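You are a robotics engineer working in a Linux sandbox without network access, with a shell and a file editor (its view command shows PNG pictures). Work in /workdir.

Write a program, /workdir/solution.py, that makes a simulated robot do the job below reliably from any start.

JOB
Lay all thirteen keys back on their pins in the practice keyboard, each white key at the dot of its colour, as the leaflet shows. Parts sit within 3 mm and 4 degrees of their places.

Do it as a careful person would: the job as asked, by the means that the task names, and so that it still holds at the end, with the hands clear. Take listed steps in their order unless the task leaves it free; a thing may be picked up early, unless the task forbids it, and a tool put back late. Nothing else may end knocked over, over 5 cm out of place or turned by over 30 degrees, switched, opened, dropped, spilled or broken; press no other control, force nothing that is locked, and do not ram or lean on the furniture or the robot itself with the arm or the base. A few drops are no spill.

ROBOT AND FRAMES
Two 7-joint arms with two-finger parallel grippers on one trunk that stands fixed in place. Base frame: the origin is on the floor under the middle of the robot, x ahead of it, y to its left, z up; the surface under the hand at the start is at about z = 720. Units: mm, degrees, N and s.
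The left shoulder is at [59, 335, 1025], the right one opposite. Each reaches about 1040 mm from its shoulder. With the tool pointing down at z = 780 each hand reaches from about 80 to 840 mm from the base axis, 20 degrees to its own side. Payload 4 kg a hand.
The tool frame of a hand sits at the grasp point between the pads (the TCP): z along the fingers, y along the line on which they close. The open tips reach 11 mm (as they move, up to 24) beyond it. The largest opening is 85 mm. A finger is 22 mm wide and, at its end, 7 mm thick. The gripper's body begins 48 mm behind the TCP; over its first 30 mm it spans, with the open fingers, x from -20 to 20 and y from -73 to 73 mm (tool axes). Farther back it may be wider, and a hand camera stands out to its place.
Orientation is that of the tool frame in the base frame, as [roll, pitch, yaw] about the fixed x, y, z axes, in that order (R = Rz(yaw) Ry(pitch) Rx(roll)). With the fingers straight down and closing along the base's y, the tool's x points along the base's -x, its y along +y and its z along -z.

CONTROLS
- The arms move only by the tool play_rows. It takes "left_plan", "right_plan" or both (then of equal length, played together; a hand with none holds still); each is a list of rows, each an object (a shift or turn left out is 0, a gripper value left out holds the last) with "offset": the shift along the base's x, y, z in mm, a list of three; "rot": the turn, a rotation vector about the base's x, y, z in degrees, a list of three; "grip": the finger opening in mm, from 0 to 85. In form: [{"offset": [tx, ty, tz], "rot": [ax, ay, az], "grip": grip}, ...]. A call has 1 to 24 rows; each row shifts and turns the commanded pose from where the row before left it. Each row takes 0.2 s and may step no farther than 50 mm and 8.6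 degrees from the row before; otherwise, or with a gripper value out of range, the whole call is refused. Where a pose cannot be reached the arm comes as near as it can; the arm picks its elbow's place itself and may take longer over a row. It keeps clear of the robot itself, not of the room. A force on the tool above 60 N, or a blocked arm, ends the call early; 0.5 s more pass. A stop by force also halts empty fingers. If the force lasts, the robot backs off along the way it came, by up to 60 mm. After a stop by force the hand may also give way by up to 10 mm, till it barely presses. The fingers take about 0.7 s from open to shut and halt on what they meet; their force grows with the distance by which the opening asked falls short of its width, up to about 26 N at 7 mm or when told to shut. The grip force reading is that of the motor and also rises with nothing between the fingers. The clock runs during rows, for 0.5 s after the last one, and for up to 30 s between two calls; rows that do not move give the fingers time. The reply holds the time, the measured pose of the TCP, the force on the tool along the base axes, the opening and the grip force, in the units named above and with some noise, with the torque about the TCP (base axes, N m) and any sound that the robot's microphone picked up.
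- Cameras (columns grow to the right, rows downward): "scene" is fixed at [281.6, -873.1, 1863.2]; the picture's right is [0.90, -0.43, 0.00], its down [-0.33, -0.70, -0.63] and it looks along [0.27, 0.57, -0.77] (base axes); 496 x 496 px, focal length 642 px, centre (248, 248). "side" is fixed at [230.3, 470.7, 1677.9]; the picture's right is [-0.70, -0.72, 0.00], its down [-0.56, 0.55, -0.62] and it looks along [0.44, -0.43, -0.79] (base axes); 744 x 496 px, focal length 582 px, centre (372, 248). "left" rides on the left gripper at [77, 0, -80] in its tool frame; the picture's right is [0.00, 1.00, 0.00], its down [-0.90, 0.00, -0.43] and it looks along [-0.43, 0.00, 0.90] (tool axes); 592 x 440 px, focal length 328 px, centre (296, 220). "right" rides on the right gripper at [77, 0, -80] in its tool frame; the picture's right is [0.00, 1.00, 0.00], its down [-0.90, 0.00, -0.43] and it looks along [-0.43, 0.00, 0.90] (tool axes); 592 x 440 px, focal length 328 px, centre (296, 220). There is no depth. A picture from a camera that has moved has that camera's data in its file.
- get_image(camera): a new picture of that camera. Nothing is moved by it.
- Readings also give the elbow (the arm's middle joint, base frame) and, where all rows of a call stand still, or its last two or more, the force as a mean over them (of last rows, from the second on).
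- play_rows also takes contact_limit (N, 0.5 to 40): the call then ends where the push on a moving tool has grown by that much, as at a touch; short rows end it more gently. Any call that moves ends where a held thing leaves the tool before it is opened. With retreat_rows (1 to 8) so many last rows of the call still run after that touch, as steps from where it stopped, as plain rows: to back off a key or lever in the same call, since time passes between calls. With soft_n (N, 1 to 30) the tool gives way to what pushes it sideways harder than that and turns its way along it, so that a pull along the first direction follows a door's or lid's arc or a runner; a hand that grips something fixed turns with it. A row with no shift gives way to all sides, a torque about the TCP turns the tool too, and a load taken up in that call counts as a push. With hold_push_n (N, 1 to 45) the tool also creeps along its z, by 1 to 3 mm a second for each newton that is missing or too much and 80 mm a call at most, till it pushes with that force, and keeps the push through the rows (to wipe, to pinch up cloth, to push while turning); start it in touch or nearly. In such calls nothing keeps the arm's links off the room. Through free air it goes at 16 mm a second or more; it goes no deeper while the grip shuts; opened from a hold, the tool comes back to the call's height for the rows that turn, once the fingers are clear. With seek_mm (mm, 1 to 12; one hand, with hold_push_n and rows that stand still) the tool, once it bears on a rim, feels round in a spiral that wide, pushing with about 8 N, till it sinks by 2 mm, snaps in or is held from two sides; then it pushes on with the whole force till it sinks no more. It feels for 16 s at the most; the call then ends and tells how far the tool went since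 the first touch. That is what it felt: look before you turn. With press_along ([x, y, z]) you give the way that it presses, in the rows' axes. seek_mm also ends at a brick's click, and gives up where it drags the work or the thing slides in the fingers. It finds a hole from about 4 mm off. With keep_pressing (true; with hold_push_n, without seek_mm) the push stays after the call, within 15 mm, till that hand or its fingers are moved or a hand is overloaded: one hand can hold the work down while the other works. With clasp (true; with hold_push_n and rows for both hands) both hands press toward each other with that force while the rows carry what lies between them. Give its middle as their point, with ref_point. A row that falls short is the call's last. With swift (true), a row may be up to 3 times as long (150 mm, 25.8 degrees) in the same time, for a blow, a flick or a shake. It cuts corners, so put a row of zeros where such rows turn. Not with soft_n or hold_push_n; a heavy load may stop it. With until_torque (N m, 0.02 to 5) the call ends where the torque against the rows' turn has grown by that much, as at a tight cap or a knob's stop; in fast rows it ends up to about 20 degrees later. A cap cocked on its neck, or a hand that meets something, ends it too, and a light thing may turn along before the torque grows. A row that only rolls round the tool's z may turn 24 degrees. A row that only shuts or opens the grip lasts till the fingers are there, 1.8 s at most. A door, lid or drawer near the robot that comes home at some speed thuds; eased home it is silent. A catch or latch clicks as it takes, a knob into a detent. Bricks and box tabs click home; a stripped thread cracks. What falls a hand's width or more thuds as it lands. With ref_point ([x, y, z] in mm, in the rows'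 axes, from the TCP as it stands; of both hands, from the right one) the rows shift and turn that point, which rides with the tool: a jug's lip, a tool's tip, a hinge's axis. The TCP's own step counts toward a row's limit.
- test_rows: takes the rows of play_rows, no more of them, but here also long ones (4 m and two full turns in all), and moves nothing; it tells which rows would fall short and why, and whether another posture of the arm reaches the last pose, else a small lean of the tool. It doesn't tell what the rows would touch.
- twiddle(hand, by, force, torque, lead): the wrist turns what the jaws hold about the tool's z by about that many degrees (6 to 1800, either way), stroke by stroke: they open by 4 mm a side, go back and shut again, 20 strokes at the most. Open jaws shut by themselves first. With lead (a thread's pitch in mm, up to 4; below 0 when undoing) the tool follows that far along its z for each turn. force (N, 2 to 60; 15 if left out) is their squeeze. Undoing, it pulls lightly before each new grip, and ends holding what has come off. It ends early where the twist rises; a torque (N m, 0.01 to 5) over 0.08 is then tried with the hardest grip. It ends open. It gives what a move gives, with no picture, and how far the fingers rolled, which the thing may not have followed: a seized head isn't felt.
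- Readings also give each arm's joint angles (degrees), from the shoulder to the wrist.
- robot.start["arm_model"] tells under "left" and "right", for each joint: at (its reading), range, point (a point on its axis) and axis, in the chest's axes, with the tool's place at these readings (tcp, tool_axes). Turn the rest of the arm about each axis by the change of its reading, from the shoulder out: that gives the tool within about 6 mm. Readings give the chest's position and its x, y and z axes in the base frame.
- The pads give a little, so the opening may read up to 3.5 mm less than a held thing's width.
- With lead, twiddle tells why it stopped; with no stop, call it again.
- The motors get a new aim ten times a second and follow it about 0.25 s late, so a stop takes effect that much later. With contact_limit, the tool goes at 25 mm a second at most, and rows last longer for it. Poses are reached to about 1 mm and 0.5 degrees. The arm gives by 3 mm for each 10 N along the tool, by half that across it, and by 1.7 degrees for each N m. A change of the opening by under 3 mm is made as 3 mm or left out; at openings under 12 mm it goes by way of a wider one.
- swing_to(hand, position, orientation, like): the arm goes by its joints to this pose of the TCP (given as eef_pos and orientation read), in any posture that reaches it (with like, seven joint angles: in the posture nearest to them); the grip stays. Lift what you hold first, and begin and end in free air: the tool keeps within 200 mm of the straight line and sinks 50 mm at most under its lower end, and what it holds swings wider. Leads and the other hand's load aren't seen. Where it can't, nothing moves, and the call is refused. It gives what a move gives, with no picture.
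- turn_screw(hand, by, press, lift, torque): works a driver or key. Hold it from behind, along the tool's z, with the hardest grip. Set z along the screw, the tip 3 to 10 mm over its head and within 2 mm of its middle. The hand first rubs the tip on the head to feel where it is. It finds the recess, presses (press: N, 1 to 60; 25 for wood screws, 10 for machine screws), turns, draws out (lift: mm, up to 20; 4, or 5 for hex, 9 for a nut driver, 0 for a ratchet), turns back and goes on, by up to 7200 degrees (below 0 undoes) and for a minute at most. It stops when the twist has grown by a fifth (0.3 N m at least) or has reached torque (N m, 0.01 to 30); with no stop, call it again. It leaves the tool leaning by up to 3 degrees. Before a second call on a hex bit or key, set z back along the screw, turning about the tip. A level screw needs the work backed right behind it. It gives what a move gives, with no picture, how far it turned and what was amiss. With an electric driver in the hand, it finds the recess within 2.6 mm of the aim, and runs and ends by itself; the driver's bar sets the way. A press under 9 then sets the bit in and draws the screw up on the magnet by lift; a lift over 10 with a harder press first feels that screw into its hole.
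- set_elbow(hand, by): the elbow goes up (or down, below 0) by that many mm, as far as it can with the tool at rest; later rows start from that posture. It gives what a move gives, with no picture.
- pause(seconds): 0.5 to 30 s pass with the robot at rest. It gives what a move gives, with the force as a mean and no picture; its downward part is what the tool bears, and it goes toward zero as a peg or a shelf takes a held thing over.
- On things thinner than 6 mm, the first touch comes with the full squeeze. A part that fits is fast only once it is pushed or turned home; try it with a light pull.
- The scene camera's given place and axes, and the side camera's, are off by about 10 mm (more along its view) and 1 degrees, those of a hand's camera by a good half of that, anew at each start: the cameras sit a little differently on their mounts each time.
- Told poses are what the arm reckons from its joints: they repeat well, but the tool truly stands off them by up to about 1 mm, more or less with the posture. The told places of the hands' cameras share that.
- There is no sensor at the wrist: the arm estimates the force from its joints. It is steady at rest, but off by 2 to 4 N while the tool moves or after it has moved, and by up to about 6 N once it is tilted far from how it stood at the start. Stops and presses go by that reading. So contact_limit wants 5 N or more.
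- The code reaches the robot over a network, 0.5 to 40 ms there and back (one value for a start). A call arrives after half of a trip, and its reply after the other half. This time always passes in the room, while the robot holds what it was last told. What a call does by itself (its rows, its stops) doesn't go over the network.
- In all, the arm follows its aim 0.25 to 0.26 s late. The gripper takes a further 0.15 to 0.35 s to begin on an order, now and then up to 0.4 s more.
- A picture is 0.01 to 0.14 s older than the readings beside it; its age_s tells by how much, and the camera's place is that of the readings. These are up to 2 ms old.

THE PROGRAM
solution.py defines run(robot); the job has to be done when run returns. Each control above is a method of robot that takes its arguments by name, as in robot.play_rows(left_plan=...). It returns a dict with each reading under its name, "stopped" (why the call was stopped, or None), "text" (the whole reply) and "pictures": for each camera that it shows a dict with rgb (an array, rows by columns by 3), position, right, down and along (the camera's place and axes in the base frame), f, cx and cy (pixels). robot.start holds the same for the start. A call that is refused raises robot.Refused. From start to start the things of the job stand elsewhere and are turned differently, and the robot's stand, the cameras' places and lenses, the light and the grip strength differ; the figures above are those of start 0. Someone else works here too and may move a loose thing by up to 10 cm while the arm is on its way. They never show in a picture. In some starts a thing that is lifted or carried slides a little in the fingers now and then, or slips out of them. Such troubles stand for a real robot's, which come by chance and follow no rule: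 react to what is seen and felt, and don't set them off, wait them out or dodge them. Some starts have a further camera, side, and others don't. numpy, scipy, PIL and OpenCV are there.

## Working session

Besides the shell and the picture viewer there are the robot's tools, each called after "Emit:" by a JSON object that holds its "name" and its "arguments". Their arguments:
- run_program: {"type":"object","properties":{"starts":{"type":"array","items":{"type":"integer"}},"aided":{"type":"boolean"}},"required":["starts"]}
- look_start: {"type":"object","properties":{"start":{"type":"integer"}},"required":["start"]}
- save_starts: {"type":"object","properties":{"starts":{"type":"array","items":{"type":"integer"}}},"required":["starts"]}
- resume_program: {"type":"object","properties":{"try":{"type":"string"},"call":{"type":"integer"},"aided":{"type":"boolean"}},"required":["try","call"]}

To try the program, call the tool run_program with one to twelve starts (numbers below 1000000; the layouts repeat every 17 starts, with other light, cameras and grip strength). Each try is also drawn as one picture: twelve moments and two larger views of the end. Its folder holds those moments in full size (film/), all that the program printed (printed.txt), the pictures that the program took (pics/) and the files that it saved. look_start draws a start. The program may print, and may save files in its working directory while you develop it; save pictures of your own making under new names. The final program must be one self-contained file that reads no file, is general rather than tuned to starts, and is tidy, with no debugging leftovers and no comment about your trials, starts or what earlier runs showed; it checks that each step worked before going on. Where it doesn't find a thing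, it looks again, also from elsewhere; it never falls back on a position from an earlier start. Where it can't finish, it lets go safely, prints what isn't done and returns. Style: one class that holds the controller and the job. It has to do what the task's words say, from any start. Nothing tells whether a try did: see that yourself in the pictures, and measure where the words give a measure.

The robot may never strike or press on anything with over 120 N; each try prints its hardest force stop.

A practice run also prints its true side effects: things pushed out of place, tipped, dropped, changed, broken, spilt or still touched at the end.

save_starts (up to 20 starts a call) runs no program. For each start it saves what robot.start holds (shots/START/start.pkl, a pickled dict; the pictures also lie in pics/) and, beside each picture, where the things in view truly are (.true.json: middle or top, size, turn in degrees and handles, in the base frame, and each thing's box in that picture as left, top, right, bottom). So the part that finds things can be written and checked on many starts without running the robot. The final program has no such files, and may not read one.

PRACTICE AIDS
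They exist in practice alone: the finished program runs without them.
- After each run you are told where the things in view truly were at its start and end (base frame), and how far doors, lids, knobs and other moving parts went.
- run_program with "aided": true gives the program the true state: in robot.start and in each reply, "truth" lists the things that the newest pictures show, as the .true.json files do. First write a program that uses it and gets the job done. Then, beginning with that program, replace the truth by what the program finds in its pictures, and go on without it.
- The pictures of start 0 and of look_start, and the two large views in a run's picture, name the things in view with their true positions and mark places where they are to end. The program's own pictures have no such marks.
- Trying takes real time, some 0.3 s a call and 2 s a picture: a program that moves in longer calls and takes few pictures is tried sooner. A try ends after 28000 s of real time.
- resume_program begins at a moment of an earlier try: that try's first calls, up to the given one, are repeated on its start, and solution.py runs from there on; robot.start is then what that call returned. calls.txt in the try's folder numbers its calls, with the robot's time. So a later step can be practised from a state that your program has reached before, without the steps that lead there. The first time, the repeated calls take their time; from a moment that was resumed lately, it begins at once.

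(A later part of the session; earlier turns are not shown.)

```bash
cd /workdir; mkdir -p tmp; cat > summ.py <<'E'
import json,glob,pickle,sys
for s in range(17):
    th={}
    for f in glob.glob(f'shots/{s}/pics/*.true.json'):
        for t in json.load(open(f))['things']:
            th[(t['name'],tuple(t['centre']))]=t
    d=pickle.load(open(f'shots/{s}/start.pkl','rb'))
    print('start',s,d['left_eef_pos'],d['right_eef_pos'],d['left_orientation'],d['right_orientation'],d['chest position'],[ (k,v['rgb'].shape[:2],v['f']) for k,v in d['pictures'].items()])
    for k,t in sorted(th.items(),key=lambda kv:kv[1]['centre'][1]):
        print('    ',t['name'],t['centre'],t['size'],t['yaw'],t['tilt'],t['foot_top_z'])
E
python3 summ.py; python3 -c "
import numpy,scipy,cv2,PIL;print(numpy.__version__,scipy.__version__,cv2.__version__,PIL.__version__)"; python3 -c "import matplotlib"; python3 -c "import torch"; python3 -c "import sklearn"; which gcc g++
```

```text
start 0 [509.6, 189.6, 963.7] [473.1, -268.6, 1072.1] [-180.0, -0.1, -179.8] [179.9, 0.0, 179.8] [0.0, -0.0, 1024.8] [('scene', (496, 496), 641.7), ('right', (440, 592), 327.8), ('left', (440, 592), 327.8), ('side', (496, 744), 582.4)]
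     white key [665.0, -467.0, 734.0] [22.0, 250.0, 28.0] -104.0 0 [720.0, 748.0]
     black key [672.0, -409.0, 735.0] [12.0, 200.0, 31.0] -95.0 0 [720.0, 751.0]
     white key [675.0, -375.0, 734.0] [22.0, 250.0, 28.0] -94.0 0 [720.0, 748.0]
     white key [679.0, -315.0, 734.0] [22.0, 250.0, 28.0] -92.0 0 [720.0, 748.0]
     black key [743.0, -276.0, 735.0] [12.0, 200.0, 31.0] -95.0 0 [720.0, 751.0]
     white key [723.0, -224.0, 734.0] [22.0, 250.0, 28.0] -96.0 0 [720.0, 748.0]
     keyboard frame [653.0, -43.0, 750.0] [220.0, 288.0, 60.0] -96.0 0 [720.0, 780.0]
     white key [664.0, 99.0, 734.0] [22.0, 250.0, 28.0] -96.0 0 [720.0, 748.0]
     black key [721.0, 146.0, 735.0] [12.0, 200.0, 31.0] -94.0 0 [720.0, 751.0]
     white key [646.0, 200.0, 734.0] [22.0, 250.0, 28.0] -90.0 0 [720.0, 748.0]
     white key [697.0, 256.0, 734.0] [22.0, 250.0, 28.0] -94.0 0 [720.0, 748.0]
     black key [706.0, 298.0, 735.0] [12.0, 200.0, 31.0] -95.0 0 [720.0, 751.0]
     white key [755.0, 334.0, 734.0] [22.0, 250.0, 28.0] -92.0 0 [720.0, 748.0]
     black key [769.0, 470.0, 735.0] [12.0, 200.0, 31.0] -122.0 0 [720.0, 751.0]
start 1 [450.6, 91.5, 1051.9] [551.7, -298.2, 966.7] [-180.0, 0.0, -180.0] [-179.9, 0.1, -179.9] [-0.0, -0.1, 1024.8] [('scene', (496, 496), 502.3), ('right', (440, 592), 327.8), ('left', (440, 592), 327.8), ('side', (496, 744), 681.4)]
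     white key [671.0, -530.0, 734.0] [22.0, 250.0, 28.0] -95.0 0 [720.0, 748.0]
     black key [699.0, -479.0, 735.0] [12.0, 200.0, 31.0] -93.0 0 [720.0, 751.0]
     white key [774.0, -421.0, 734.0] [22.0, 250.0, 28.0] -88.0 0 [720.0, 748.0]
     white key [669.0, -360.0, 734.0] [22.0, 250.0, 28.0] -95.0 0 [720.0, 748.0]
     black key [715.0, -312.0, 735.0] [12.0, 200.0, 31.0] -90.0 0 [720.0, 751.0]
     white key [658.0, -265.0, 734.0] [22.0, 250.0, 28.0] -95.0 0 [720.0, 748.0]
     keyboard frame [713.0, -106.0, 750.0] [220.0, 288.0, 60.0] -87.0 0 [720.0, 780.0]
     white key [706.0, 54.0, 734.0] [22.0, 250.0, 28.0] -89.0 0 [720.0, 748.0]
     black key [722.0, 91.0, 735.0] [12.0, 200.0, 31.0] -90.0 0 [720.0, 751.0]
     white key [644.0, 135.0, 734.0] [22.0, 250.0, 28.0] -91.0 0 [720.0, 748.0]
     white key [661.0, 194.0, 734.0] [22.0, 250.0, 28.0] -84.0 0 [720.0, 748.0]
     black key [694.0, 261.0, 735.0] [12.0, 200.0, 31.0] -88.0 0 [720.0, 751.0]
     white key [794.0, 297.0, 734.0] [22.0, 250.0, 28.0] -90.0 0 [720.0, 748.0]
     black key [701.0, 390.0, 735.0] [12.0, 200.0, 31.0] -68.0 0 [720.0, 751.0]
start 2 [377.9, 504.3, 1025.8] [373.9, 40.5, 1034.9] [180.0, 0.0, -179.9] [180.0, 0.0, -180.0] [-0.1, 0.0, 1024.7] [('scene', (496, 496), 647.7), ('right', (440, 592), 327.8), ('left', (440, 592), 327.8), ('side', (496, 744), 437.1)]
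     white key [793.0, 267.0, 734.0] [22.0, 250.0, 28.0] -49.0 0 [720.0, 748.0]
     black key [750.0, 291.0, 735.0] [12.0, 200.0, 31.0] -44.0 0 [720.0, 751.0]
     white key [711.0, 310.0, 734.0] [22.0, 250.0, 28.0] -41.0 0 [720.0, 748.0]
     white key [571.0, 379.0, 734.0] [22.0, 250.0, 28.0] -45.0 0 [720.0, 748.0]
     white key [699.0, 379.0, 734.0] [22.0, 250.0, 28.0] -40.0 0 [720.0, 748.0]
     black key [659.0, 401.0, 735.0] [12.0, 200.0, 31.0] -42.0 0 [720.0, 751.0]
     keyboard frame [490.0, 522.0, 750.0] [220.0, 288.0, 60.0] -48.0 0 [720.0, 780.0]
     white key [353.0, 600.0, 734.0] [22.0, 250.0, 28.0] -43.0 0 [720.0, 748.0]
     white key [295.0, 683.0, 734.0] [22.0, 250.0, 28.0] -47.0 0 [720.0, 748.0]
     black key [371.0, 695.0, 735.0] [12.0, 200.0, 31.0] -48.0 0 [720.0, 751.0]
     white key [247.0, 709.0, 734.0] [22.0, 250.0, 28.0] -44.0 0 [720.0, 748.0]
     black key [240.0, 781.0, 735.0] [12.0, 200.0, 31.0] -40.0 0 [720.0, 751.0]
     white key [244.0, 868.0, 734.0] [22.0, 250.0, 28.0] -40.0 0 [720.0, 748.0]
     black key [86.0, 911.0, 735.0] [12.0, 200.0, 31.0] -62.0 0 [720.0, 751.0]
start 3 [537.2, 81.7, 1001.2] [504.2, -373.0, 994.4] [-180.0, 0.0, -180.0] [-180.0, 0.1, 180.0] [0.0, 0.1, 1024.8] [('scene', (496, 496), 678.5), ('right', (440, 592), 327.8), ('left', (440, 592), 327.8), ('side', (496, 744), 423.5)]
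     white key [757.0, -562.0, 734.0] [22.0, 250.0, 28.0] -91.0 0 [720.0, 748.0]
     black key [685.0, -519.0, 735.0] [12.0, 200.0, 31.0] -93.0 0 [720.0, 751.0]
     white key [636.0, -438.0, 734.0] [22.0, 250.0, 28.0] -91.0 0 [720.0, 748.0]
     white key [640.0, -376.0, 734.0] [22.0, 250.0, 28.0] -86.0 0 [720.0, 748.0]
     black key [722.0, -321.0, 735.0] [12.0, 200.0, 31.0] -94.0 0 [720.0, 751.0]
     white key [679.0, -283.0, 734.0] [22.0, 250.0, 28.0] -93.0 0 [720.0, 748.0]
     keyboard frame [667.0, -135.0, 750.0] [220.0, 288.0, 60.0] -91.0 0 [720.0, 780.0]
     white key [673.0, 31.0, 734.0] [22.0, 250.0, 28.0] -95.0 0 [720.0, 748.0]
     black key [741.0, 67.0, 735.0] [12.0, 200.0, 31.0] -94.0 0 [720.0, 751.0]
     white key [651.0, 118.0, 734.0] [22.0, 250.0, 28.0] -92.0 0 [720.0, 748.0]
     white key [669.0, 175.0, 734.0] [22.0, 250.0, 28.0] -98.0 0 [720.0, 748.0]
     black key [726.0, 219.0, 735.0] [12.0, 200.0, 31.0] -93.0 0 [720.0, 751.0]
     white key [698.0, 258.0, 734.0] [22.0, 250.0, 28.0] -91.0 0 [720.0, 748.0]
     black key [670.0, 362.0, 735.0] [12.0, 200.0, 31.0] 113.0 0 [720.0, 751.0]
start 4 [454.3, -74.3, 1030.5] [449.4, -570.5, 975.4] [-179.9, 0.1, -179.8] [-179.9, 0.0, 180.0] [0.1, 0.0, 1024.9] [('scene', (496, 496), 445.4), ('right', (440, 592), 327.8), ('left', (440, 592), 327.8), ('side', (496, 744), 467.3)]
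     white key [237.0, -780.0, 734.0] [22.0, 250.0, 28.0] -130.0 0 [720.0, 748.0]
     black key [267.0, -732.0, 735.0] [12.0, 200.0, 31.0] -135.0 0 [720.0, 751.0]
     white key [277.0, -681.0, 734.0] [22.0, 250.0, 28.0] -134.0 0 [720.0, 748.0]
     white key [351.0, -660.0, 734.0] [22.0, 250.0, 28.0] -135.0 0 [720.0, 748.0]
     keyboard leaflet [729.0, -643.0, 853.0] [420.0, 193.0, 265.0] -140.0 0 [720.0, 985.0]
     black key [363.0, -604.0, 735.0] [12.0, 200.0, 31.0] -139.0 0 [720.0, 751.0]
     white key [365.0, -541.0, 734.0] [22.0, 250.0, 28.0] -137.0 0 [720.0, 748.0]
     keyboard frame [492.0, -462.0, 750.0] [220.0, 288.0, 60.0] -137.0 0 [720.0, 780.0]
     white key [613.0, -364.0, 734.0] [22.0, 250.0, 28.0] -139.0 0 [720.0, 748.0]
     black key [644.0, -339.0, 735.0] [12.0, 200.0, 31.0] -136.0 0 [720.0, 751.0]
     white key [651.0, -260.0, 734.0] [22.0, 250.0, 28.0] -137.0 0 [720.0, 748.0]
     white key [727.0, -256.0, 734.0] [22.0, 250.0, 28.0] -136.0 0 [720.0, 748.0]
     black key [768.0, -245.0, 735.0] [12.0, 200.0, 31.0] -138.0 0 [720.0, 751.0]
     white key [793.0, -201.0, 734.0] [22.0, 250.0, 28.0] -135.0 0 [720.0, 748.0]
     black key [833.0, -114.0, 735.0] [12.0, 200.0, 31.0] -127.0 0 [720.0, 751.0]
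start 5 [373.6, -41.9, 1019.6] [390.3, -507.8, 1069.4] [180.0, 0.0, -180.0] [180.0, 0.0, 179.9] [0.1, 0.1, 1024.9] [('scene', (496, 496), 505.9), ('right', (440, 592), 327.8), ('left', (440, 592), 327.8), ('side', (496, 744), 510.3)]
     white key [275.0, -747.0, 734.0] [22.0, 250.0, 28.0] -134.0 0 [720.0, 748.0]
     black key [295.0, -693.0, 735.0] [12.0, 200.0, 31.0] -124.0 0 [720.0, 751.0]
     white key [374.0, -686.0, 734.0] [22.0, 250.0, 28.0] -133.0 0 [720.0, 748.0]
     white key [383.0, -615.0, 734.0] [22.0, 250.0, 28.0] -129.0 0 [720.0, 748.0]
     black key [409.0, -571.0, 735.0] [12.0, 200.0, 31.0] -130.0 0 [720.0, 751.0]
     white key [420.0, -519.0, 734.0] [22.0, 250.0, 28.0] -136.0 0 [720.0, 748.0]
     keyboard frame [563.0, -434.0, 750.0] [220.0, 288.0, 60.0] -131.0 0 [720.0, 780.0]
     white key [629.0, -302.0, 734.0] [22.0, 250.0, 28.0] -130.0 0 [720.0, 748.0]
     black key [664.0, -252.0, 735.0] [12.0, 200.0, 31.0] -125.0 0 [720.0, 751.0]
     white key [714.0, -231.0, 734.0] [22.0, 250.0, 28.0] -129.0 0 [720.0, 748.0]
     black key [775.0, -166.0, 735.0] [12.0, 200.0, 31.0] -130.0 0 [720.0, 751.0]
     white key [700.0, -159.0, 734.0] [22.0, 250.0, 28.0] -131.0 0 [720.0, 748.0]
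     white key [785.0, -127.0, 734.0] [22.0, 250.0, 28.0] -131.0 0 [720.0, 748.0]
     black key [902.0, -88.0, 735.0] [12.0, 200.0, 31.0] -99.0 0 [720.0, 751.0]
start 6 [507.2, 196.6, 1004.5] [501.5, -209.5, 1017.6] [-179.9, 0.1, 180.0] [-180.0, 0.1, -180.0] [0.0, 0.1, 1024.9] [('scene', (496, 496), 654.1), ('right', (440, 592), 327.8), ('left', (440, 592), 327.8), ('side', (496, 744), 666.3)]
     white key [652.0, -442.0, 734.0] [22.0, 250.0, 28.0] -93.0 0 [720.0, 748.0]
     black key [728.0, -393.0, 735.0] [12.0, 200.0, 31.0] -93.0 0 [720.0, 751.0]
     white key [691.0, -347.0, 734.0] [22.0, 250.0, 28.0] -88.0 0 [720.0, 748.0]
     white key [742.0, -295.0, 734.0] [22.0, 250.0, 28.0] -90.0 0 [720.0, 748.0]
     black key [648.0, -252.0, 735.0] [12.0, 200.0, 31.0] -93.0 0 [720.0, 751.0]
     white key [684.0, -202.0, 734.0] [22.0, 250.0, 28.0] -95.0 0 [720.0, 748.0]
     keyboard frame [666.0, -51.0, 750.0] [220.0, 288.0, 60.0] -91.0 0 [720.0, 780.0]
     white key [681.0, 126.0, 734.0] [22.0, 250.0, 28.0] -92.0 0 [720.0, 748.0]
     black key [729.0, 158.0, 735.0] [12.0, 200.0, 31.0] -91.0 0 [720.0, 751.0]
     white key [708.0, 198.0, 734.0] [22.0, 250.0, 28.0] -93.0 0 [720.0, 748.0]
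     white key [692.0, 270.0, 734.0] [22.0, 250.0, 28.0] -92.0 0 [720.0, 748.0]
     black key [745.0, 305.0, 735.0] [12.0, 200.0, 31.0] -90.0 0 [720.0, 751.0]
     white key [678.0, 356.0, 734.0] [22.0, 250.0, 28.0] -97.0 0 [720.0, 748.0]
     black key [801.0, 444.0, 735.0] [12.0, 200.0, 31.0] -87.0 0 [720.0, 751.0]
start 7 [497.5, 219.6, 1045.1] [491.9, -232.1, 1068.5] [-179.9, 0.1, -179.9] [-180.0, 0.1, 179.9] [0.0, -0.0, 1025.0] [('scene', (496, 496), 413.6), ('right', (440, 592), 327.8), ('left', (440, 592), 327.8), ('side', (496, 744), 681.4)]
     white key [761.0, -409.0, 734.0] [22.0, 250.0, 28.0] -80.0 0 [720.0, 748.0]
     black key [774.0, -349.0, 735.0] [12.0, 200.0, 31.0] -86.0 0 [720.0, 751.0]
     white key [670.0, -296.0, 734.0] [22.0, 250.0, 28.0] -83.0 0 [720.0, 748.0]
     white key [665.0, -239.0, 734.0] [22.0, 250.0, 28.0] -88.0 0 [720.0, 748.0]
     black key [735.0, -198.0, 735.0] [12.0, 200.0, 31.0] -86.0 0 [720.0, 751.0]
     white key [701.0, -151.0, 734.0] [22.0, 250.0, 28.0] -87.0 0 [720.0, 748.0]
     keyboard frame [703.0, 1.0, 750.0] [220.0, 288.0, 60.0] 88.0 0 [720.0, 780.0]
     white key [682.0, 154.0, 734.0] [22.0, 250.0, 28.0] -87.0 0 [720.0, 748.0]
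     black key [725.0, 225.0, 735.0] [12.0, 200.0, 31.0] -87.0 0 [720.0, 751.0]
     white key [717.0, 263.0, 734.0] [22.0, 250.0, 28.0] -87.0 0 [720.0, 748.0]
     white key [645.0, 304.0, 734.0] [22.0, 250.0, 28.0] -88.0 0 [720.0, 748.0]
     black key [691.0, 352.0, 735.0] [12.0, 200.0, 31.0] -92.0 0 [720.0, 751.0]
     white key [674.0, 398.0, 734.0] [22.0, 250.0, 28.0] -84.0 0 [720.0, 748.0]
     black key [661.0, 455.0, 735.0] [12.0, 200.0, 31.0] -92.0 0 [720.0, 751.0]
start 8 [375.5, -19.8, 1047.3] [378.1, -576.4, 1036.9] [179.9, 0.1, 179.8] [180.0, 0.0, -180.0] [0.1, -0.1, 1024.8] [('scene', (496, 496), 681.4), ('right', (440, 592), 327.8), ('left', (440, 592), 327.8), ('side', (496, 744), 681.4)]
     white key [266.0, -777.0, 734.0] [22.0, 250.0, 28.0] -138.0 0 [720.0, 748.0]
     black key [342.0, -776.0, 735.0] [12.0, 200.0, 31.0] -132.0 0 [720.0, 751.0]
     white key [341.0, -700.0, 734.0] [22.0, 250.0, 28.0] -133.0 0 [720.0, 748.0]
     white key [359.0, -636.0, 734.0] [22.0, 250.0, 28.0] -133.0 0 [720.0, 748.0]
     black key [388.0, -607.0, 735.0] [12.0, 200.0, 31.0] -132.0 0 [720.0, 751.0]
     white key [401.0, -543.0, 734.0] [22.0, 250.0, 28.0] -137.0 0 [720.0, 748.0]
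     keyboard frame [543.0, -471.0, 750.0] [220.0, 288.0, 60.0] -131.0 0 [720.0, 780.0]
     white key [643.0, -352.0, 734.0] [22.0, 250.0, 28.0] -131.0 0 [720.0, 748.0]
     white key [705.0, -284.0, 734.0] [22.0, 250.0, 28.0] -133.0 0 [720.0, 748.0]
     black key [616.0, -269.0, 735.0] [12.0, 200.0, 31.0] -134.0 0 [720.0, 751.0]
     black key [779.0, -209.0, 735.0] [12.0, 200.0, 31.0] -132.0 0 [720.0, 751.0]
     white key [705.0, -201.0, 734.0] [22.0, 250.0, 28.0] -135.0 0 [720.0, 748.0]
     white key [805.0, -178.0, 734.0] [22.0, 250.0, 28.0] -133.0 0 [720.0, 748.0]
     black key [785.0, -59.0, 735.0] [12.0, 200.0, 31.0] -131.0 0 [720.0, 751.0]
start 9 [527.2, 130.8, 997.1] [465.4, -281.2, 1065.6] [180.0, 0.0, 179.9] [-180.0, 0.1, 179.9] [-0.1, -0.2, 1024.9] [('scene', (496, 496), 460.2), ('right', (440, 592), 327.8), ('left', (440, 592), 327.8), ('side', (496, 744), 660.5)]
     white key [672.0, -483.0, 734.0] [22.0, 250.0, 28.0] -89.0 0 [720.0, 748.0]
     black key [697.0, -434.0, 735.0] [12.0, 200.0, 31.0] -83.0 0 [720.0, 751.0]
     white key [751.0, -378.0, 734.0] [22.0, 250.0, 28.0] -84.0 0 [720.0, 748.0]
     white key [688.0, -330.0, 734.0] [22.0, 250.0, 28.0] -87.0 0 [720.0, 748.0]
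     black key [706.0, -285.0, 735.0] [12.0, 200.0, 31.0] -84.0 0 [720.0, 751.0]
     white key [697.0, -234.0, 734.0] [22.0, 250.0, 28.0] -89.0 0 [720.0, 748.0]
     keyboard frame [676.0, -83.0, 750.0] [220.0, 288.0, 60.0] -84.0 0 [720.0, 780.0]
     white key [671.0, 61.0, 734.0] [22.0, 250.0, 28.0] -87.0 0 [720.0, 748.0]
     black key [708.0, 108.0, 735.0] [12.0, 200.0, 31.0] -85.0 0 [720.0, 751.0]
     white key [659.0, 156.0, 734.0] [22.0, 250.0, 28.0] -82.0 0 [720.0, 748.0]
     white key [654.0, 219.0, 734.0] [22.0, 250.0, 28.0] -85.0 0 [720.0, 748.0]
     black key [684.0, 260.0, 735.0] [12.0, 200.0, 31.0] -87.0 0 [720.0, 751.0]
     white key [644.0, 303.0, 734.0] [22.0, 250.0, 28.0] -90.0 0 [720.0, 748.0]
     black key [748.0, 394.0, 735.0] [12.0, 200.0, 31.0] -83.0 0 [720.0, 751.0]
start 10 [506.0, 198.4, 1044.6] [522.7, -149.8, 1011.3] [-180.0, 0.0, 180.0] [179.9, 0.0, 179.9] [-0.0, 0.0, 1024.9] [('scene', (496, 496), 473.2), ('right', (440, 592), 327.8), ('left', (440, 592), 327.8), ('side', (496, 744), 681.4)]
     white key [799.0, -374.0, 734.0] [22.0, 250.0, 28.0] -78.0 0 [720.0, 748.0]
     black key [750.0, -318.0, 735.0] [12.0, 200.0, 31.0] -86.0 0 [720.0, 751.0]
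     white key [699.0, -267.0, 734.0] [22.0, 250.0, 28.0] -87.0 0 [720.0, 748.0]
     white key [742.0, -209.0, 734.0] [22.0, 250.0, 28.0] -87.0 0 [720.0, 748.0]
     black key [663.0, -165.0, 735.0] [12.0, 200.0, 31.0] -87.0 0 [720.0, 751.0]
     white key [732.0, -115.0, 734.0] [22.0, 250.0, 28.0] -84.0 0 [720.0, 748.0]
     keyboard frame [693.0, 35.0, 750.0] [220.0, 288.0, 60.0] -88.0 0 [720.0, 780.0]
     white key [660.0, 192.0, 734.0] [22.0, 250.0, 28.0] -87.0 0 [720.0, 748.0]
     black key [729.0, 244.0, 735.0] [12.0, 200.0, 31.0] -86.0 0 [720.0, 751.0]
     white key [645.0, 278.0, 734.0] [22.0, 250.0, 28.0] -84.0 0 [720.0, 748.0]
     white key [672.0, 331.0, 734.0] [22.0, 250.0, 28.0] -86.0 0 [720.0, 748.0]
     black key [692.0, 381.0, 735.0] [12.0, 200.0, 31.0] -83.0 0 [720.0, 751.0]
     white key [694.0, 438.0, 734.0] [22.0, 250.0, 28.0] -78.0 0 [720.0, 748.0]
     black key [694.0, 583.0, 735.0] [12.0, 200.0, 31.0] -63.0 0 [720.0, 751.0]
start 11 [521.2, 154.5, 998.9] [485.2, -380.9, 1073.1] [-179.9, 0.1, -179.9] [180.0, 0.1, -180.0] [0.1, -0.1, 1024.8] [('scene', (496, 496), 681.4), ('right', (440, 592), 327.8), ('left', (440, 592), 327.8), ('side', (496, 744), 561.9)]
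     white key [643.0, -514.0, 734.0] [22.0, 250.0, 28.0] -95.0 0 [720.0, 748.0]
     black key [690.0, -471.0, 735.0] [12.0, 200.0, 31.0] -94.0 0 [720.0, 751.0]
     white key [623.0, -414.0, 734.0] [22.0, 250.0, 28.0] -96.0 0 [720.0, 748.0]
     white key [668.0, -365.0, 734.0] [22.0, 250.0, 28.0] -95.0 0 [720.0, 748.0]
     black key [796.0, -322.0, 735.0] [12.0, 200.0, 31.0] -96.0 0 [720.0, 751.0]
     white key [672.0, -253.0, 734.0] [22.0, 250.0, 28.0] -98.0 0 [720.0, 748.0]
     keyboard frame [689.0, -102.0, 750.0] [220.0, 288.0, 60.0] -96.0 0 [720.0, 780.0]
     white key [685.0, 41.0, 734.0] [22.0, 250.0, 28.0] -94.0 0 [720.0, 748.0]
     black key [699.0, 100.0, 735.0] [12.0, 200.0, 31.0] -91.0 0 [720.0, 751.0]
     white key [702.0, 142.0, 734.0] [22.0, 250.0, 28.0] -94.0 0 [720.0, 748.0]
     white key [743.0, 191.0, 734.0] [22.0, 250.0, 28.0] -97.0 0 [720.0, 748.0]
     black key [743.0, 248.0, 735.0] [12.0, 200.0, 31.0] -96.0 0 [720.0, 751.0]
     white key [733.0, 301.0, 734.0] [22.0, 250.0, 28.0] -102.0 0 [720.0, 748.0]
     black key [904.0, 419.0, 735.0] [12.0, 200.0, 31.0] -105.0 0 [720.0, 751.0]
     white dinghy [634.0, 487.0, 728.0] [60.0, 25.0, 16.0] -95.0 0 [720.0, 736.0]
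start 12 [460.9, 584.1, 1100.6] [491.6, -390.1, 1004.7] [-180.0, 0.1, 179.9] [180.0, 0.2, -180.0] [0.0, -0.1, 1024.7] [('scene', (496, 496), 538.0), ('right', (440, 592), 327.8), ('left', (440, 592), 327.8), ('side', (496, 744), 681.4)]
     white key [689.0, -535.0, 734.0] [22.0, 250.0, 28.0] -85.0 0 [720.0, 748.0]
     black key [702.0, -478.0, 735.0] [12.0, 200.0, 31.0] -98.0 0 [720.0, 751.0]
     white key [692.0, -419.0, 734.0] [22.0, 250.0, 28.0] -90.0 0 [720.0, 748.0]
     white key [675.0, -365.0, 734.0] [22.0, 250.0, 28.0] -90.0 0 [720.0, 748.0]
     black key [758.0, -328.0, 735.0] [12.0, 200.0, 31.0] -92.0 0 [720.0, 751.0]
     white key [720.0, -278.0, 734.0] [22.0, 250.0, 28.0] -86.0 0 [720.0, 748.0]
     keyboard frame [692.0, -121.0, 750.0] [220.0, 288.0, 60.0] -92.0 0 [720.0, 780.0]
     white key [722.0, 19.0, 734.0] [22.0, 250.0, 28.0] -93.0 0 [720.0, 748.0]
     black key [680.0, 73.0, 735.0] [12.0, 200.0, 31.0] -101.0 0 [720.0, 751.0]
     white key [692.0, 140.0, 734.0] [22.0, 250.0, 28.0] -90.0 0 [720.0, 748.0]
     white key [712.0, 179.0, 734.0] [22.0, 250.0, 28.0] -92.0 0 [720.0, 748.0]
     black key [722.0, 231.0, 735.0] [12.0, 200.0, 31.0] -84.0 0 [720.0, 751.0]
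     white key [838.0, 293.0, 734.0] [22.0, 250.0, 28.0] -97.0 0 [720.0, 748.0]
     black key [723.0, 389.0, 735.0] [12.0, 200.0, 31.0] -78.0 0 [720.0, 751.0]
     steel ballast [615.0, 565.0, 735.0] [56.0, 22.0, 30.0] -92.0 0 [720.0, 750.0]
     boat cabin [618.0, 665.0, 738.0] [52.0, 44.0, 36.0] -92.0 0 [720.0, 756.0]
start 13 [501.9, 207.6, 967.3] [490.5, -233.6, 1031.1] [-180.0, 0.0, -180.0] [-180.0, 0.1, 180.0] [-0.0, 0.1, 1024.9] [('scene', (496, 496), 428.9), ('right', (440, 592), 327.8), ('left', (440, 592), 327.8), ('side', (496, 744), 681.4)]
     white key [712.0, -418.0, 734.0] [22.0, 250.0, 28.0] -97.0 0 [720.0, 748.0]
     black key [722.0, -364.0, 735.0] [12.0, 200.0, 31.0] -93.0 0 [720.0, 751.0]
     white key [743.0, -305.0, 734.0] [22.0, 250.0, 28.0] -86.0 0 [720.0, 748.0]
     white key [710.0, -248.0, 734.0] [22.0, 250.0, 28.0] -92.0 0 [720.0, 748.0]
     black key [737.0, -202.0, 735.0] [12.0, 200.0, 31.0] -92.0 0 [720.0, 751.0]
     white key [701.0, -165.0, 734.0] [22.0, 250.0, 28.0] -89.0 0 [720.0, 748.0]
     keyboard frame [686.0, -16.0, 750.0] [220.0, 288.0, 60.0] -86.0 0 [720.0, 780.0]
     white key [668.0, 136.0, 734.0] [22.0, 250.0, 28.0] -90.0 0 [720.0, 748.0]
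     black key [720.0, 180.0, 735.0] [12.0, 200.0, 31.0] -90.0 0 [720.0, 751.0]
     white key [672.0, 228.0, 734.0] [22.0, 250.0, 28.0] -92.0 0 [720.0, 748.0]
     white key [670.0, 280.0, 734.0] [22.0, 250.0, 28.0] -86.0 0 [720.0, 748.0]
     black key [711.0, 337.0, 735.0] [12.0, 200.0, 31.0] -92.0 0 [720.0, 751.0]
     white key [743.0, 380.0, 734.0] [22.0, 250.0, 28.0] -90.0 0 [720.0, 748.0]
     black key [689.0, 449.0, 735.0] [12.0, 200.0, 31.0] -108.0 0 [720.0, 751.0]
     white dinghy [569.0, 573.0, 728.0] [60.0, 25.0, 16.0] -90.0 0 [720.0, 736.0]
start 14 [450.6, 91.1, 1034.2] [523.5, -344.6, 965.7] [180.0, 0.0, -179.9] [-180.0, 0.0, 180.0] [0.0, -0.1, 1024.7] [('scene', (496, 496), 438.7), ('right', (440, 592), 327.8), ('left', (440, 592), 327.8), ('side', (496, 744), 493.1)]
     white key [725.0, -505.0, 734.0] [22.0, 250.0, 28.0] -85.0 0 [720.0, 748.0]
     black key [714.0, -454.0, 735.0] [12.0, 200.0, 31.0] -90.0 0 [720.0, 751.0]
     white key [675.0, -407.0, 734.0] [22.0, 250.0, 28.0] -88.0 0 [720.0, 748.0]
     white key [718.0, -358.0, 734.0] [22.0, 250.0, 28.0] -89.0 0 [720.0, 748.0]
     black key [699.0, -312.0, 735.0] [12.0, 200.0, 31.0] -92.0 0 [720.0, 751.0]
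     white key [713.0, -260.0, 734.0] [22.0, 250.0, 28.0] -88.0 0 [720.0, 748.0]
     keyboard frame [682.0, -98.0, 750.0] [220.0, 288.0, 60.0] -87.0 0 [720.0, 780.0]
     white key [648.0, 55.0, 734.0] [22.0, 250.0, 28.0] -89.0 0 [720.0, 748.0]
     black key [693.0, 97.0, 735.0] [12.0, 200.0, 31.0] -85.0 0 [720.0, 751.0]
     white key [685.0, 146.0, 734.0] [22.0, 250.0, 28.0] -91.0 0 [720.0, 748.0]
     white key [686.0, 210.0, 734.0] [22.0, 250.0, 28.0] -89.0 0 [720.0, 748.0]
     black key [710.0, 248.0, 735.0] [12.0, 200.0, 31.0] -89.0 0 [720.0, 751.0]
     white key [663.0, 288.0, 734.0] [22.0, 250.0, 28.0] -88.0 0 [720.0, 748.0]
     black key [724.0, 375.0, 735.0] [12.0, 200.0, 31.0] -107.0 0 [720.0, 751.0]
start 15 [372.5, -51.9, 1064.9] [446.4, -545.6, 1061.6] [-180.0, 0.0, 180.0] [-180.0, 0.0, -180.0] [-0.2, -0.1, 1024.8] [('scene', (496, 496), 681.4), ('right', (440, 592), 327.8), ('left', (440, 592), 327.8), ('side', (496, 744), 681.4)]
     white key [364.0, -802.0, 734.0] [22.0, 250.0, 28.0] -131.0 0 [720.0, 748.0]
     black key [326.0, -703.0, 735.0] [12.0, 200.0, 31.0] -130.0 0 [720.0, 751.0]
     white key [348.0, -674.0, 734.0] [22.0, 250.0, 28.0] -129.0 0 [720.0, 748.0]
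     white key [385.0, -647.0, 734.0] [22.0, 250.0, 28.0] -128.0 0 [720.0, 748.0]
     black key [425.0, -617.0, 735.0] [12.0, 200.0, 31.0] -123.0 0 [720.0, 751.0]
     white key [452.0, -561.0, 734.0] [22.0, 250.0, 28.0] -132.0 0 [720.0, 748.0]
     keyboard frame [511.0, -417.0, 750.0] [220.0, 288.0, 60.0] -128.0 0 [720.0, 780.0]
     white key [632.0, -316.0, 734.0] [22.0, 250.0, 28.0] -133.0 0 [720.0, 748.0]
     black key [684.0, -298.0, 735.0] [12.0, 200.0, 31.0] -129.0 0 [720.0, 751.0]
     white key [704.0, -253.0, 734.0] [22.0, 250.0, 28.0] -132.0 0 [720.0, 748.0]
     white key [737.0, -214.0, 734.0] [22.0, 250.0, 28.0] -131.0 0 [720.0, 748.0]
     black key [750.0, -166.0, 735.0] [12.0, 200.0, 31.0] -126.0 0 [720.0, 751.0]
     white key [805.0, -132.0, 734.0] [22.0, 250.0, 28.0] -126.0 0 [720.0, 748.0]
     black key [890.0, -99.0, 735.0] [12.0, 200.0, 31.0] -127.0 0 [720.0, 751.0]
start 16 [566.2, 269.5, 976.7] [510.3, -184.9, 1012.4] [-180.0, 0.0, -180.0] [180.0, 0.0, -179.9] [0.1, 0.2, 1025.2] [('scene', (496, 496), 473.3), ('right', (440, 592), 327.8), ('left', (440, 592), 327.8), ('side', (496, 744), 681.4)]
     white key [749.0, -361.0, 734.0] [22.0, 250.0, 28.0] -90.0 0 [720.0, 748.0]
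     black key [742.0, -298.0, 735.0] [12.0, 200.0, 31.0] -75.0 0 [720.0, 751.0]
     white key [719.0, -257.0, 734.0] [22.0, 250.0, 28.0] -83.0 0 [720.0, 748.0]
     white key [696.0, -210.0, 734.0] [22.0, 250.0, 28.0] -79.0 0 [720.0, 748.0]
     black key [739.0, -160.0, 735.0] [12.0, 200.0, 31.0] -83.0 0 [720.0, 751.0]
     white key [705.0, -112.0, 734.0] [22.0, 250.0, 28.0] -82.0 0 [720.0, 748.0]
     keyboard frame [699.0, 36.0, 750.0] [220.0, 288.0, 60.0] -82.0 0 [720.0, 780.0]
     white key [697.0, 194.0, 734.0] [22.0, 250.0, 28.0] -77.0 0 [720.0, 748.0]
     black key [686.0, 248.0, 735.0] [12.0, 200.0, 31.0] -81.0 0 [720.0, 751.0]
     white key [648.0, 292.0, 734.0] [22.0, 250.0, 28.0] -81.0 0 [720.0, 748.0]
     white key [659.0, 357.0, 734.0] [22.0, 250.0, 28.0] -83.0 0 [720.0, 748.0]
     black key [671.0, 402.0, 735.0] [12.0, 200.0, 31.0] -89.0 0 [720.0, 751.0]
     white key [674.0, 459.0, 734.0] [22.0, 250.0, 28.0] -84.0 0 [720.0, 748.0]
     black key [671.0, 563.0, 735.0] [12.0, 200.0, 31.0] -42.0 0 [720.0, 751.0]
     white dinghy [495.0, 616.0, 728.0] [60.0, 25.0, 16.0] -83.0 0 [720.0, 736.0]
2.3.5 1.16.1 4.12.0 12.3.0Traceback (most recent call last):
  File "<string>", line 1, in <module>
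    import matplotlib
ModuleNotFoundError: No module named 'matplotlib'
Traceback (most recent call last):
  File "<string>", line 1, in <module>
    import torch
ModuleNotFoundError: No module named 'torch'
Traceback (most recent call last):
  File "<string>", line 1, in <module>
    import sklearn
ModuleNotFoundError: No module named 'sklearn'
which: no gcc in (/usr/local/sbin:/usr/local/bin:/usr/sbin:/usr/bin:/sbin:/bin)
which: no g++ in (/usr/local/sbin:/usr/local/bin:/usr/sbin:/usr/bin:/sbin:/bin)
```

```bash
cd /workdir; cat > mont.py <<'E'
import pickle,sys,numpy as np,cv2
def sheet(ims,cols,fn,scale=1):
    h=max(i.shape[0] for i in ims);w=max(i.shape[1] for i in ims)
    rows=(len(ims)+cols-1)//cols
    S=np.zeros((rows*h,cols*w,3),np.uint8)
    for k,i in enumerate(ims):
        if i.ndim==2: i=np.dstack([i]*3)
        S[k//cols*h:k//cols*h+i.shape[0],k%cols*w:k%cols*w+i.shape[1]]=i
    if scale!=1:S=cv2.resize(S,None,fx=scale,fy=scale,interpolation=cv2.INTER_CUBIC if scale>1 else cv2.INTER_AREA)
    cv2.imwrite(fn,S[:,:,::-1])
if __name__=='__main__':
    cam=sys.argv[1].split(',');ims=[]
    for s in sys.argv[2:]:
        d=pickle.load(open(f'shots/{s}/start.pkl','rb'))
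        ims+= [d['pictures'][c]['rgb'] for c in cam if c in d['pictures']]
    sheet(ims,3 if len(ims)>4 else 2,'tmp/m.png')
E
python3 mont.py scene 0 1 2 3 4 5 11 12 16
```

```text
(no output)
```

View /workdir/tmp/m.png

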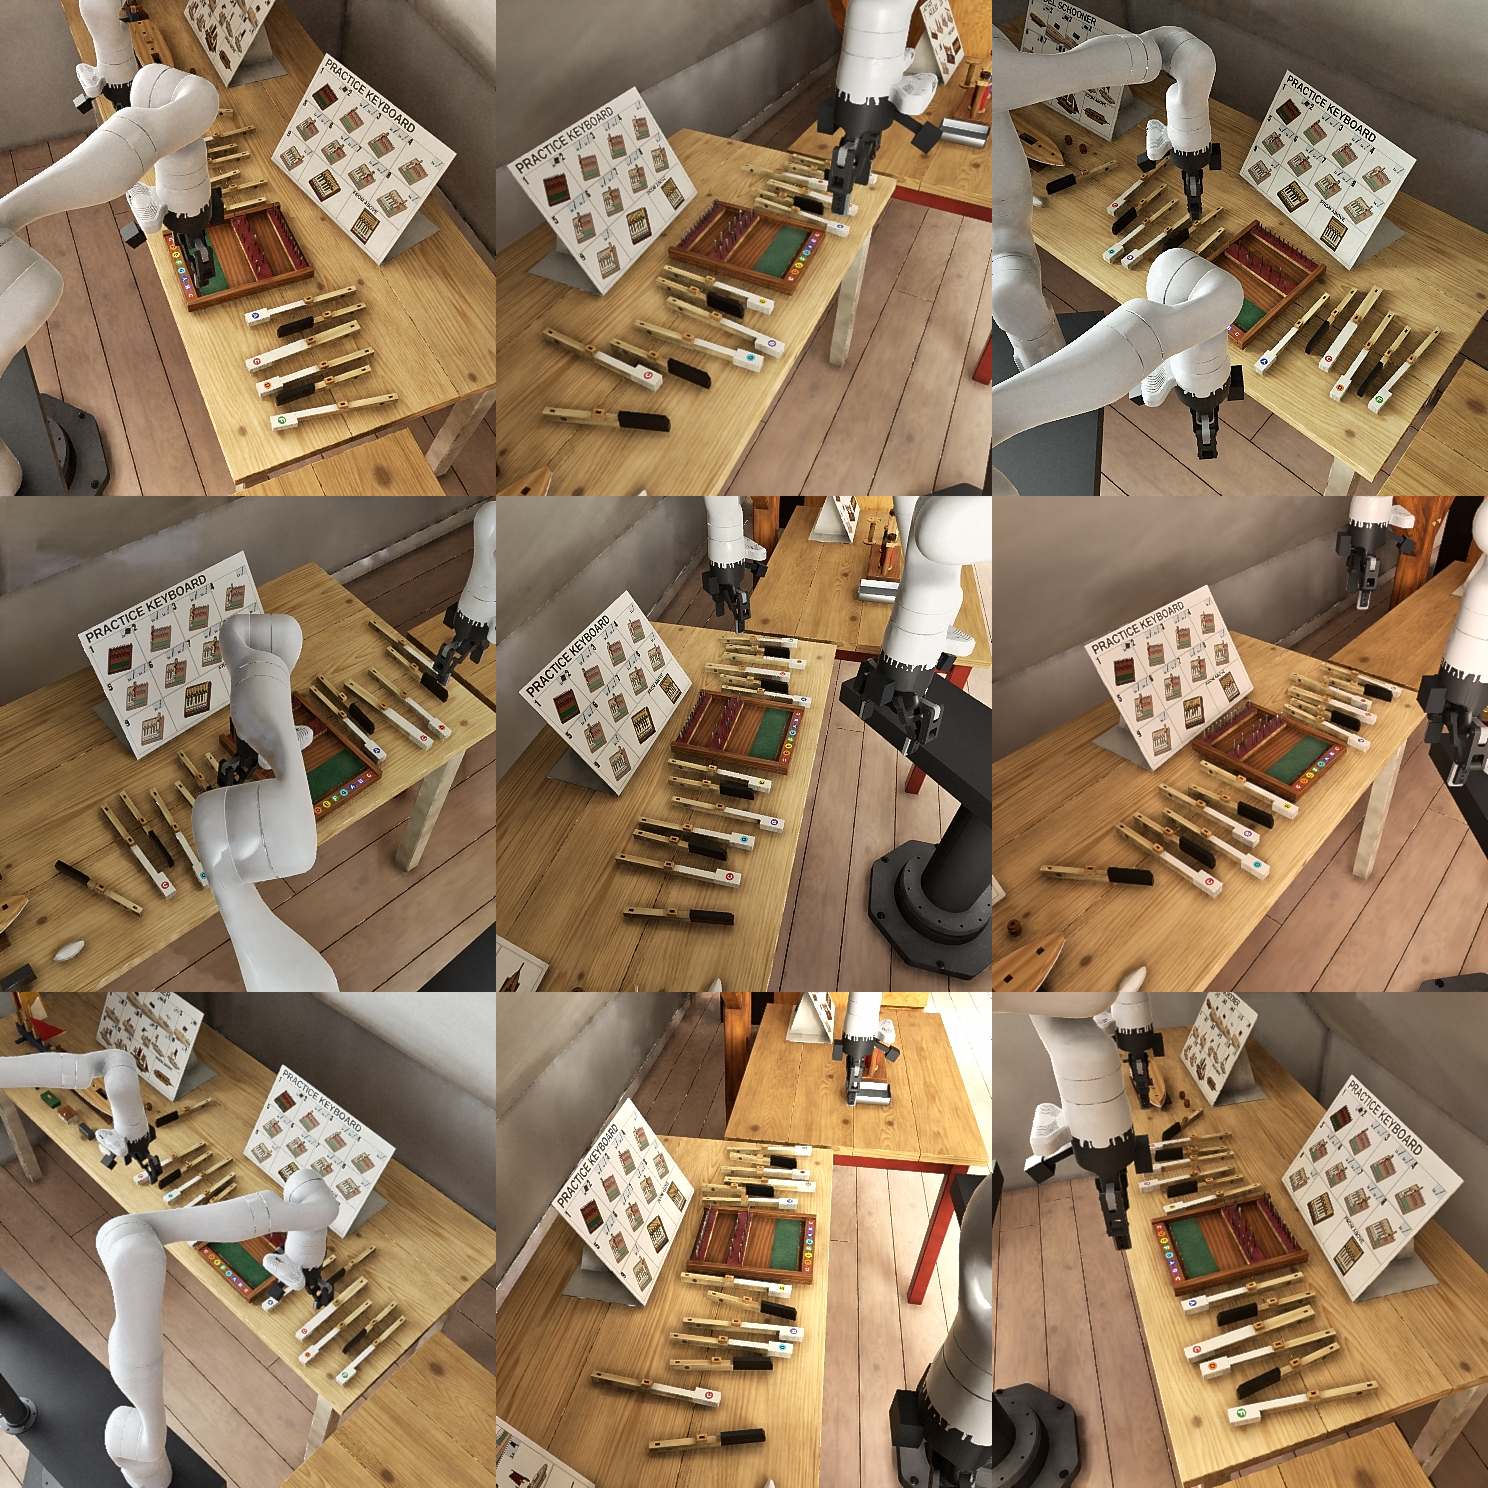

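```bash
cd /workdir; cat > lib0.py <<'E'
import numpy as np, pickle, time
from scipy.spatial.transform import Rotation as Rot
CAM_P=np.array([77.,0,-80]); CAM_TILT=np.degrees(np.arctan2(0.43,0.9027))
def Rz(a): return Rot.from_euler('z',a,degrees=True).as_matrix()
def Ry(a): return Rot.from_euler('y',a,degrees=True).as_matrix()
def Rx(a): return Rot.from_euler('x',a,degrees=True).as_matrix()
DOWN=np.diag([-1.,1,-1])
def tool(yaw,pitch=0,roll=0):
    # pitch>0: fingers lean forward (away from robot)
    return Rz(yaw)@Rx(roll)@Ry(-pitch)@DOWN
class Ctl:
    def __init__(s,robot):
        s.r=robot; s.last=robot.start; s.n=0
        s.cmd={h:s.pose(h) for h in('left','right')}
    def pose(s,h):
        return np.array(s.last[h+'_eef_pos'],float),Rot.from_euler('xyz',s.last[h+'_orientation'],degrees=True).as_matrix()
    def rows(s,p0,R0,p,R,step=45,ang=8):
        rv=Rot.from_matrix(R@R0.T).as_rotvec(degrees=True); d=np.asarray(p,float)-p0
        n=max(1,int(np.ceil(max(np.linalg.norm(d)/step,np.linalg.norm(rv)/ang))))
        return [{'offset':(d/n).tolist(),'rot':(rv/n).tolist()} for _ in range(n)]
    def move(s,h,p,R,grip=None,step=45,settle=1,**kw):
        p0,R0=s.cmd[h]
        rows=s.rows(p0,R0,p,R,step)+[{} for _ in range(settle)]
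        if grip is not None: rows[0]['grip']=grip
        for i in range(0,len(rows),24):
            s.last=s.r.play_rows(**{h+'_plan':rows[i:i+24]},**kw)
            if s.last['stopped']: print('STOP',s.last['stopped']);break
        s.cmd[h]=(np.asarray(p,float),R)
        q,Q=s.pose(h)
        err=np.linalg.norm(q-p); ea=Rot.from_matrix(Q@R.T).magnitude()*57.3
        print('move',h,np.round(p,1),'got',q,'err %.2f %.2f'%(err,ea),'F',s.last[h+'_ft_force'],'w',s.last[h+'_gripper_width'],'t',s.last['time'])
        if s.last['stopped'] or err>5: s.cmd[h]=(q,Q)
        return s.last
    def snap(s,cam,name):
        r=s.r.get_image(camera=cam); s.last=r
        pickle.dump(r,open(name+'.pkl','wb'))
        return r['pictures'][cam]
    def cam_to(s,h,c,R,**kw):
        return s.move(h,np.asarray(c)-R@CAM_P,R,**kw)
E
cat lib0.py > solution.py; cat >> solution.py <<'E'
def run(robot):
    c=Ctl(robot)
    F=np.array([653.,-43,0]); yaw=-6
    W=lambda a,b,z: F+Rz(yaw)@np.array([a,b,z])
    r=c.move('left',[450,420,1000],tool(0))
    print(r['text']); print(r.keys(), r['pictures'].keys())
    c.cam_to('right',W(30,0,990),tool(yaw,35)); c.snap('right','leaf0')
    k=1
    for (a,z) in((165,990),(120,900)):
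        for b in(-130,0,130):
            c.cam_to('right',W(a-10,b,z),tool(yaw,35)); c.snap('right','leaf%d'%k); k+=1
    c.cam_to('right',W(0,0,1000),tool(yaw,0))
    c.cam_to('right',W(0,0,1000),tool(yaw,-25.5)); c.snap('right','top0')
    c.cam_to('right',W(70,0,920),tool(yaw,-25.5)); c.snap('right','top1')
    c.cam_to('right',W(-80,0,920),tool(yaw,-25.5)); c.snap('right','top2')
    c.cam_to('right',W(-30,0,900),tool(yaw,0)); c.snap('right','top3')
    c.cam_to('right',W(-130,0,900),tool(yaw,0)); c.snap('right','top4')
    c.cam_to('right',W(-130,-230,900),tool(yaw,0)); c.snap('right','k0')
    c.cam_to('right',W(30,-230,900),tool(yaw,-25.5)); c.snap('right','k1')
    c.cam_to('right',W(30,-330,900),tool(yaw,-25.5)); c.snap('right','k2')
    c.snap('scene','sc'); c.snap('side','sd')
E
```

```text
(no output)
```

Emit:
{"name": "run_program", "arguments": {"starts": [0], "aided": true}}

```text
start 0: the program ran to its end; ended at 34 s after 34 calls; force stops 0; side effects: none; picture: runs/002_start0/film.png
truly, at the start (base frame, mm): keyboard frame middle [653.0, -43.0, 750.0], turned -96.0 degrees; white key middle [755.0, 334.0, 734.0], turned -92.0 degrees; black key middle [721.0, 146.0, 735.0], turned -94.0 degrees; white key middle [675.0, -375.0, 734.0], turned -94.0 degrees; black key middle [743.0, -276.0, 735.0], turned -95.0 degrees; white key middle [664.0, 99.0, 734.0], turned -96.0 degrees; white key middle [665.0, -467.0, 734.0], turned -104.0 degrees; black key middle [769.0, 470.0, 735.0], turned -122.0 degrees; white key middle [697.0, 256.0, 734.0], turned -94.0 degrees; black key middle [706.0, 298.0, 735.0], turned -95.0 degrees; white key middle [723.0, -224.0, 734.0], turned -96.0 degrees; black key middle [672.0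, -409.0, 735.0], turned -95.0 degrees; white key middle [646.0, 200.0, 734.0], turned -90.0 degrees; white key middle [679.0, -315.0, 734.0], turned -92.0 degrees
truly, at the end (base frame, mm): keyboard frame middle [653.0, -43.0, 750.0], turned -96.0 degrees; white key middle [755.0, 334.0, 734.0], turned -92.0 degrees; black key middle [721.0, 146.0, 735.0], turned -94.0 degrees; white key middle [675.0, -375.0, 734.0], turned -94.0 degrees; black key middle [743.0, -276.0, 735.0], turned -95.0 degrees; white key middle [664.0, 99.0, 734.0], turned -96.0 degrees; white key middle [665.0, -467.0, 734.0], turned -104.0 degrees; black key middle [769.0, 470.0, 735.0], turned -122.0 degrees; white key middle [697.0, 256.0, 734.0], turned -94.0 degrees; black key middle [706.0, 298.0, 735.0], turned -95.0 degrees; white key middle [723.0, -224.0, 734.0], turned -96.0 degrees; black key middle [672.0, -409.0, 735.0], turned -95.0 degrees; white key middle [646.0, 200.0, 734.0], turned -90.0 degrees; white key middle [679.0, -315.0, 734.0], turned -92.0 degrees; white dinghy middle [604.0, 540.0, 728.0], turned -95.0 degrees; steel ballast middle [611.0, 635.0, 735.0], turned -95.0 degrees
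_wrist_torque: [0.03, 0.03, 0.01]
right_gripper_width: 85.2
right_grip_force: 0.1
right_joint angles: [-35.9, 30.8, -73.9, 82.9, 29.4, 87.9, 143.2]
right_elbow: [225.1, -461.0, 1389.0]
left joints allow a turn about the tool's z of: [50.0, -360.0]
chest position: [0.0, -0.0, 1024.8]
chest axes: [[1.0, 0.0001, 0.0], [-0.0001, 1.0, 0.0], [0.0, 0.0, 1.0]]
dict_keys(['stopped', 'text', 'time', 'left_eef_pos', 'left_orientation', 'left_ft_force', 'left_wrist_torque', 'left_gripper_width', 'left_grip_force', 'left_joint angles', 'left_elbow', 'right_eef_pos', 'right_orientation', 'right_ft_force', 'right_wrist_torque', 'right_gripper_width', 'right_grip_force', 'right_joint angles', 'right_elbow', "left joints allow a turn about the tool's z of", 'chest position', 'chest axes', 'truth', 'pictures']) dict_keys([])
move right [791.2 -57.5 968.6] got [789.8 -56.5 968.2] err 1.79 0.14 F [1.7, 1.5, 0.2] w 85.2 t 4.5
move right [ 901.9 -199.9  968.6] got [ 901.8 -198.9  969.7] err 1.45 0.10 F [-2.7, 0.7, -0.1] w 85.2 t 7.0
move right [915.5 -70.6 968.6] got [ 908.2 -122.1  968.3] err 52.03 0.14 F [-0.4, 2.6, 0.6] w 85.2 t 8.2
move right [929.1  58.7 968.6] got [ 907.9 -115.5  967.3] err 175.49 0.51 F [-4.0, 2.0, -0.3] w 85.2 t 8.9
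move right [ 857.2 -195.2  878.6] got [ 857.  -195.8  879.2] err 0.86 0.22 F [-0.4, 3.1, -0.5] w 85.2 t 11.0
move right [870.8 -65.9 878.6] got [870.  -65.4 879.5] err 1.25 0.14 F [-0.9, 1.3, 2.6] w 85.2 t 12.5
move right [884.4  63.4 878.6] got [876.2  -1.4 878.9] err 65.31 0.28 F [-0.8, 1.2, -1.9] w 85.2 t 14.7
move right [729.6 -51.  920. ] got [816.5 -21.7 895.5] err 94.96 21.42 F [0.9, 1.3, 0.1] w 85.2 t 16.0
move right [687.9 -46.7 894.6] got [810.9 -23.5 895.1] err 125.20 45.71 F [-0.2, 2.3, -0.8] w 85.2 t 16.7
move right [757.5 -54.  814.6] got [808.5 -24.5 891.7] err 97.00 44.91 F [0.7, 1.1, 0.1] w 85.2 t 17.6
move right [608.3 -38.3 814.6] got [695.3 -33.3 849.3] err 93.78 20.51 F [1.6, -0.3, 0.3] w 85.2 t 21.7
move right [699.7 -47.9 820. ] got [699.3 -47.9 820.5] err 0.67 0.10 F [0.7, 0.4, 0.8] w 85.2 t 23.1
move right [600.3 -37.5 820. ] got [599.6 -37.2 820.8] err 1.09 0.10 F [2.6, 1.6, 0.1] w 85.2 t 24.5
move right [ 576.2 -266.2  820. ] got [ 575.9 -266.5  820.3] err 0.55 0.00 F [-1.1, 2.0, -1.6] w 85.2 t 26.6
move right [ 693.7 -278.5  794.6] got [ 676.8 -277.1  798.4] err 17.33 3.70 F [-1.2, 1.3, -0.1] w 85.2 t 28.9
move right [ 683.2 -378.   794.6] got [ 678.1 -321.6  795. ] err 56.62 3.60 F [1.8, 2.9, -1.2] w 85.2 t 33.6
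```

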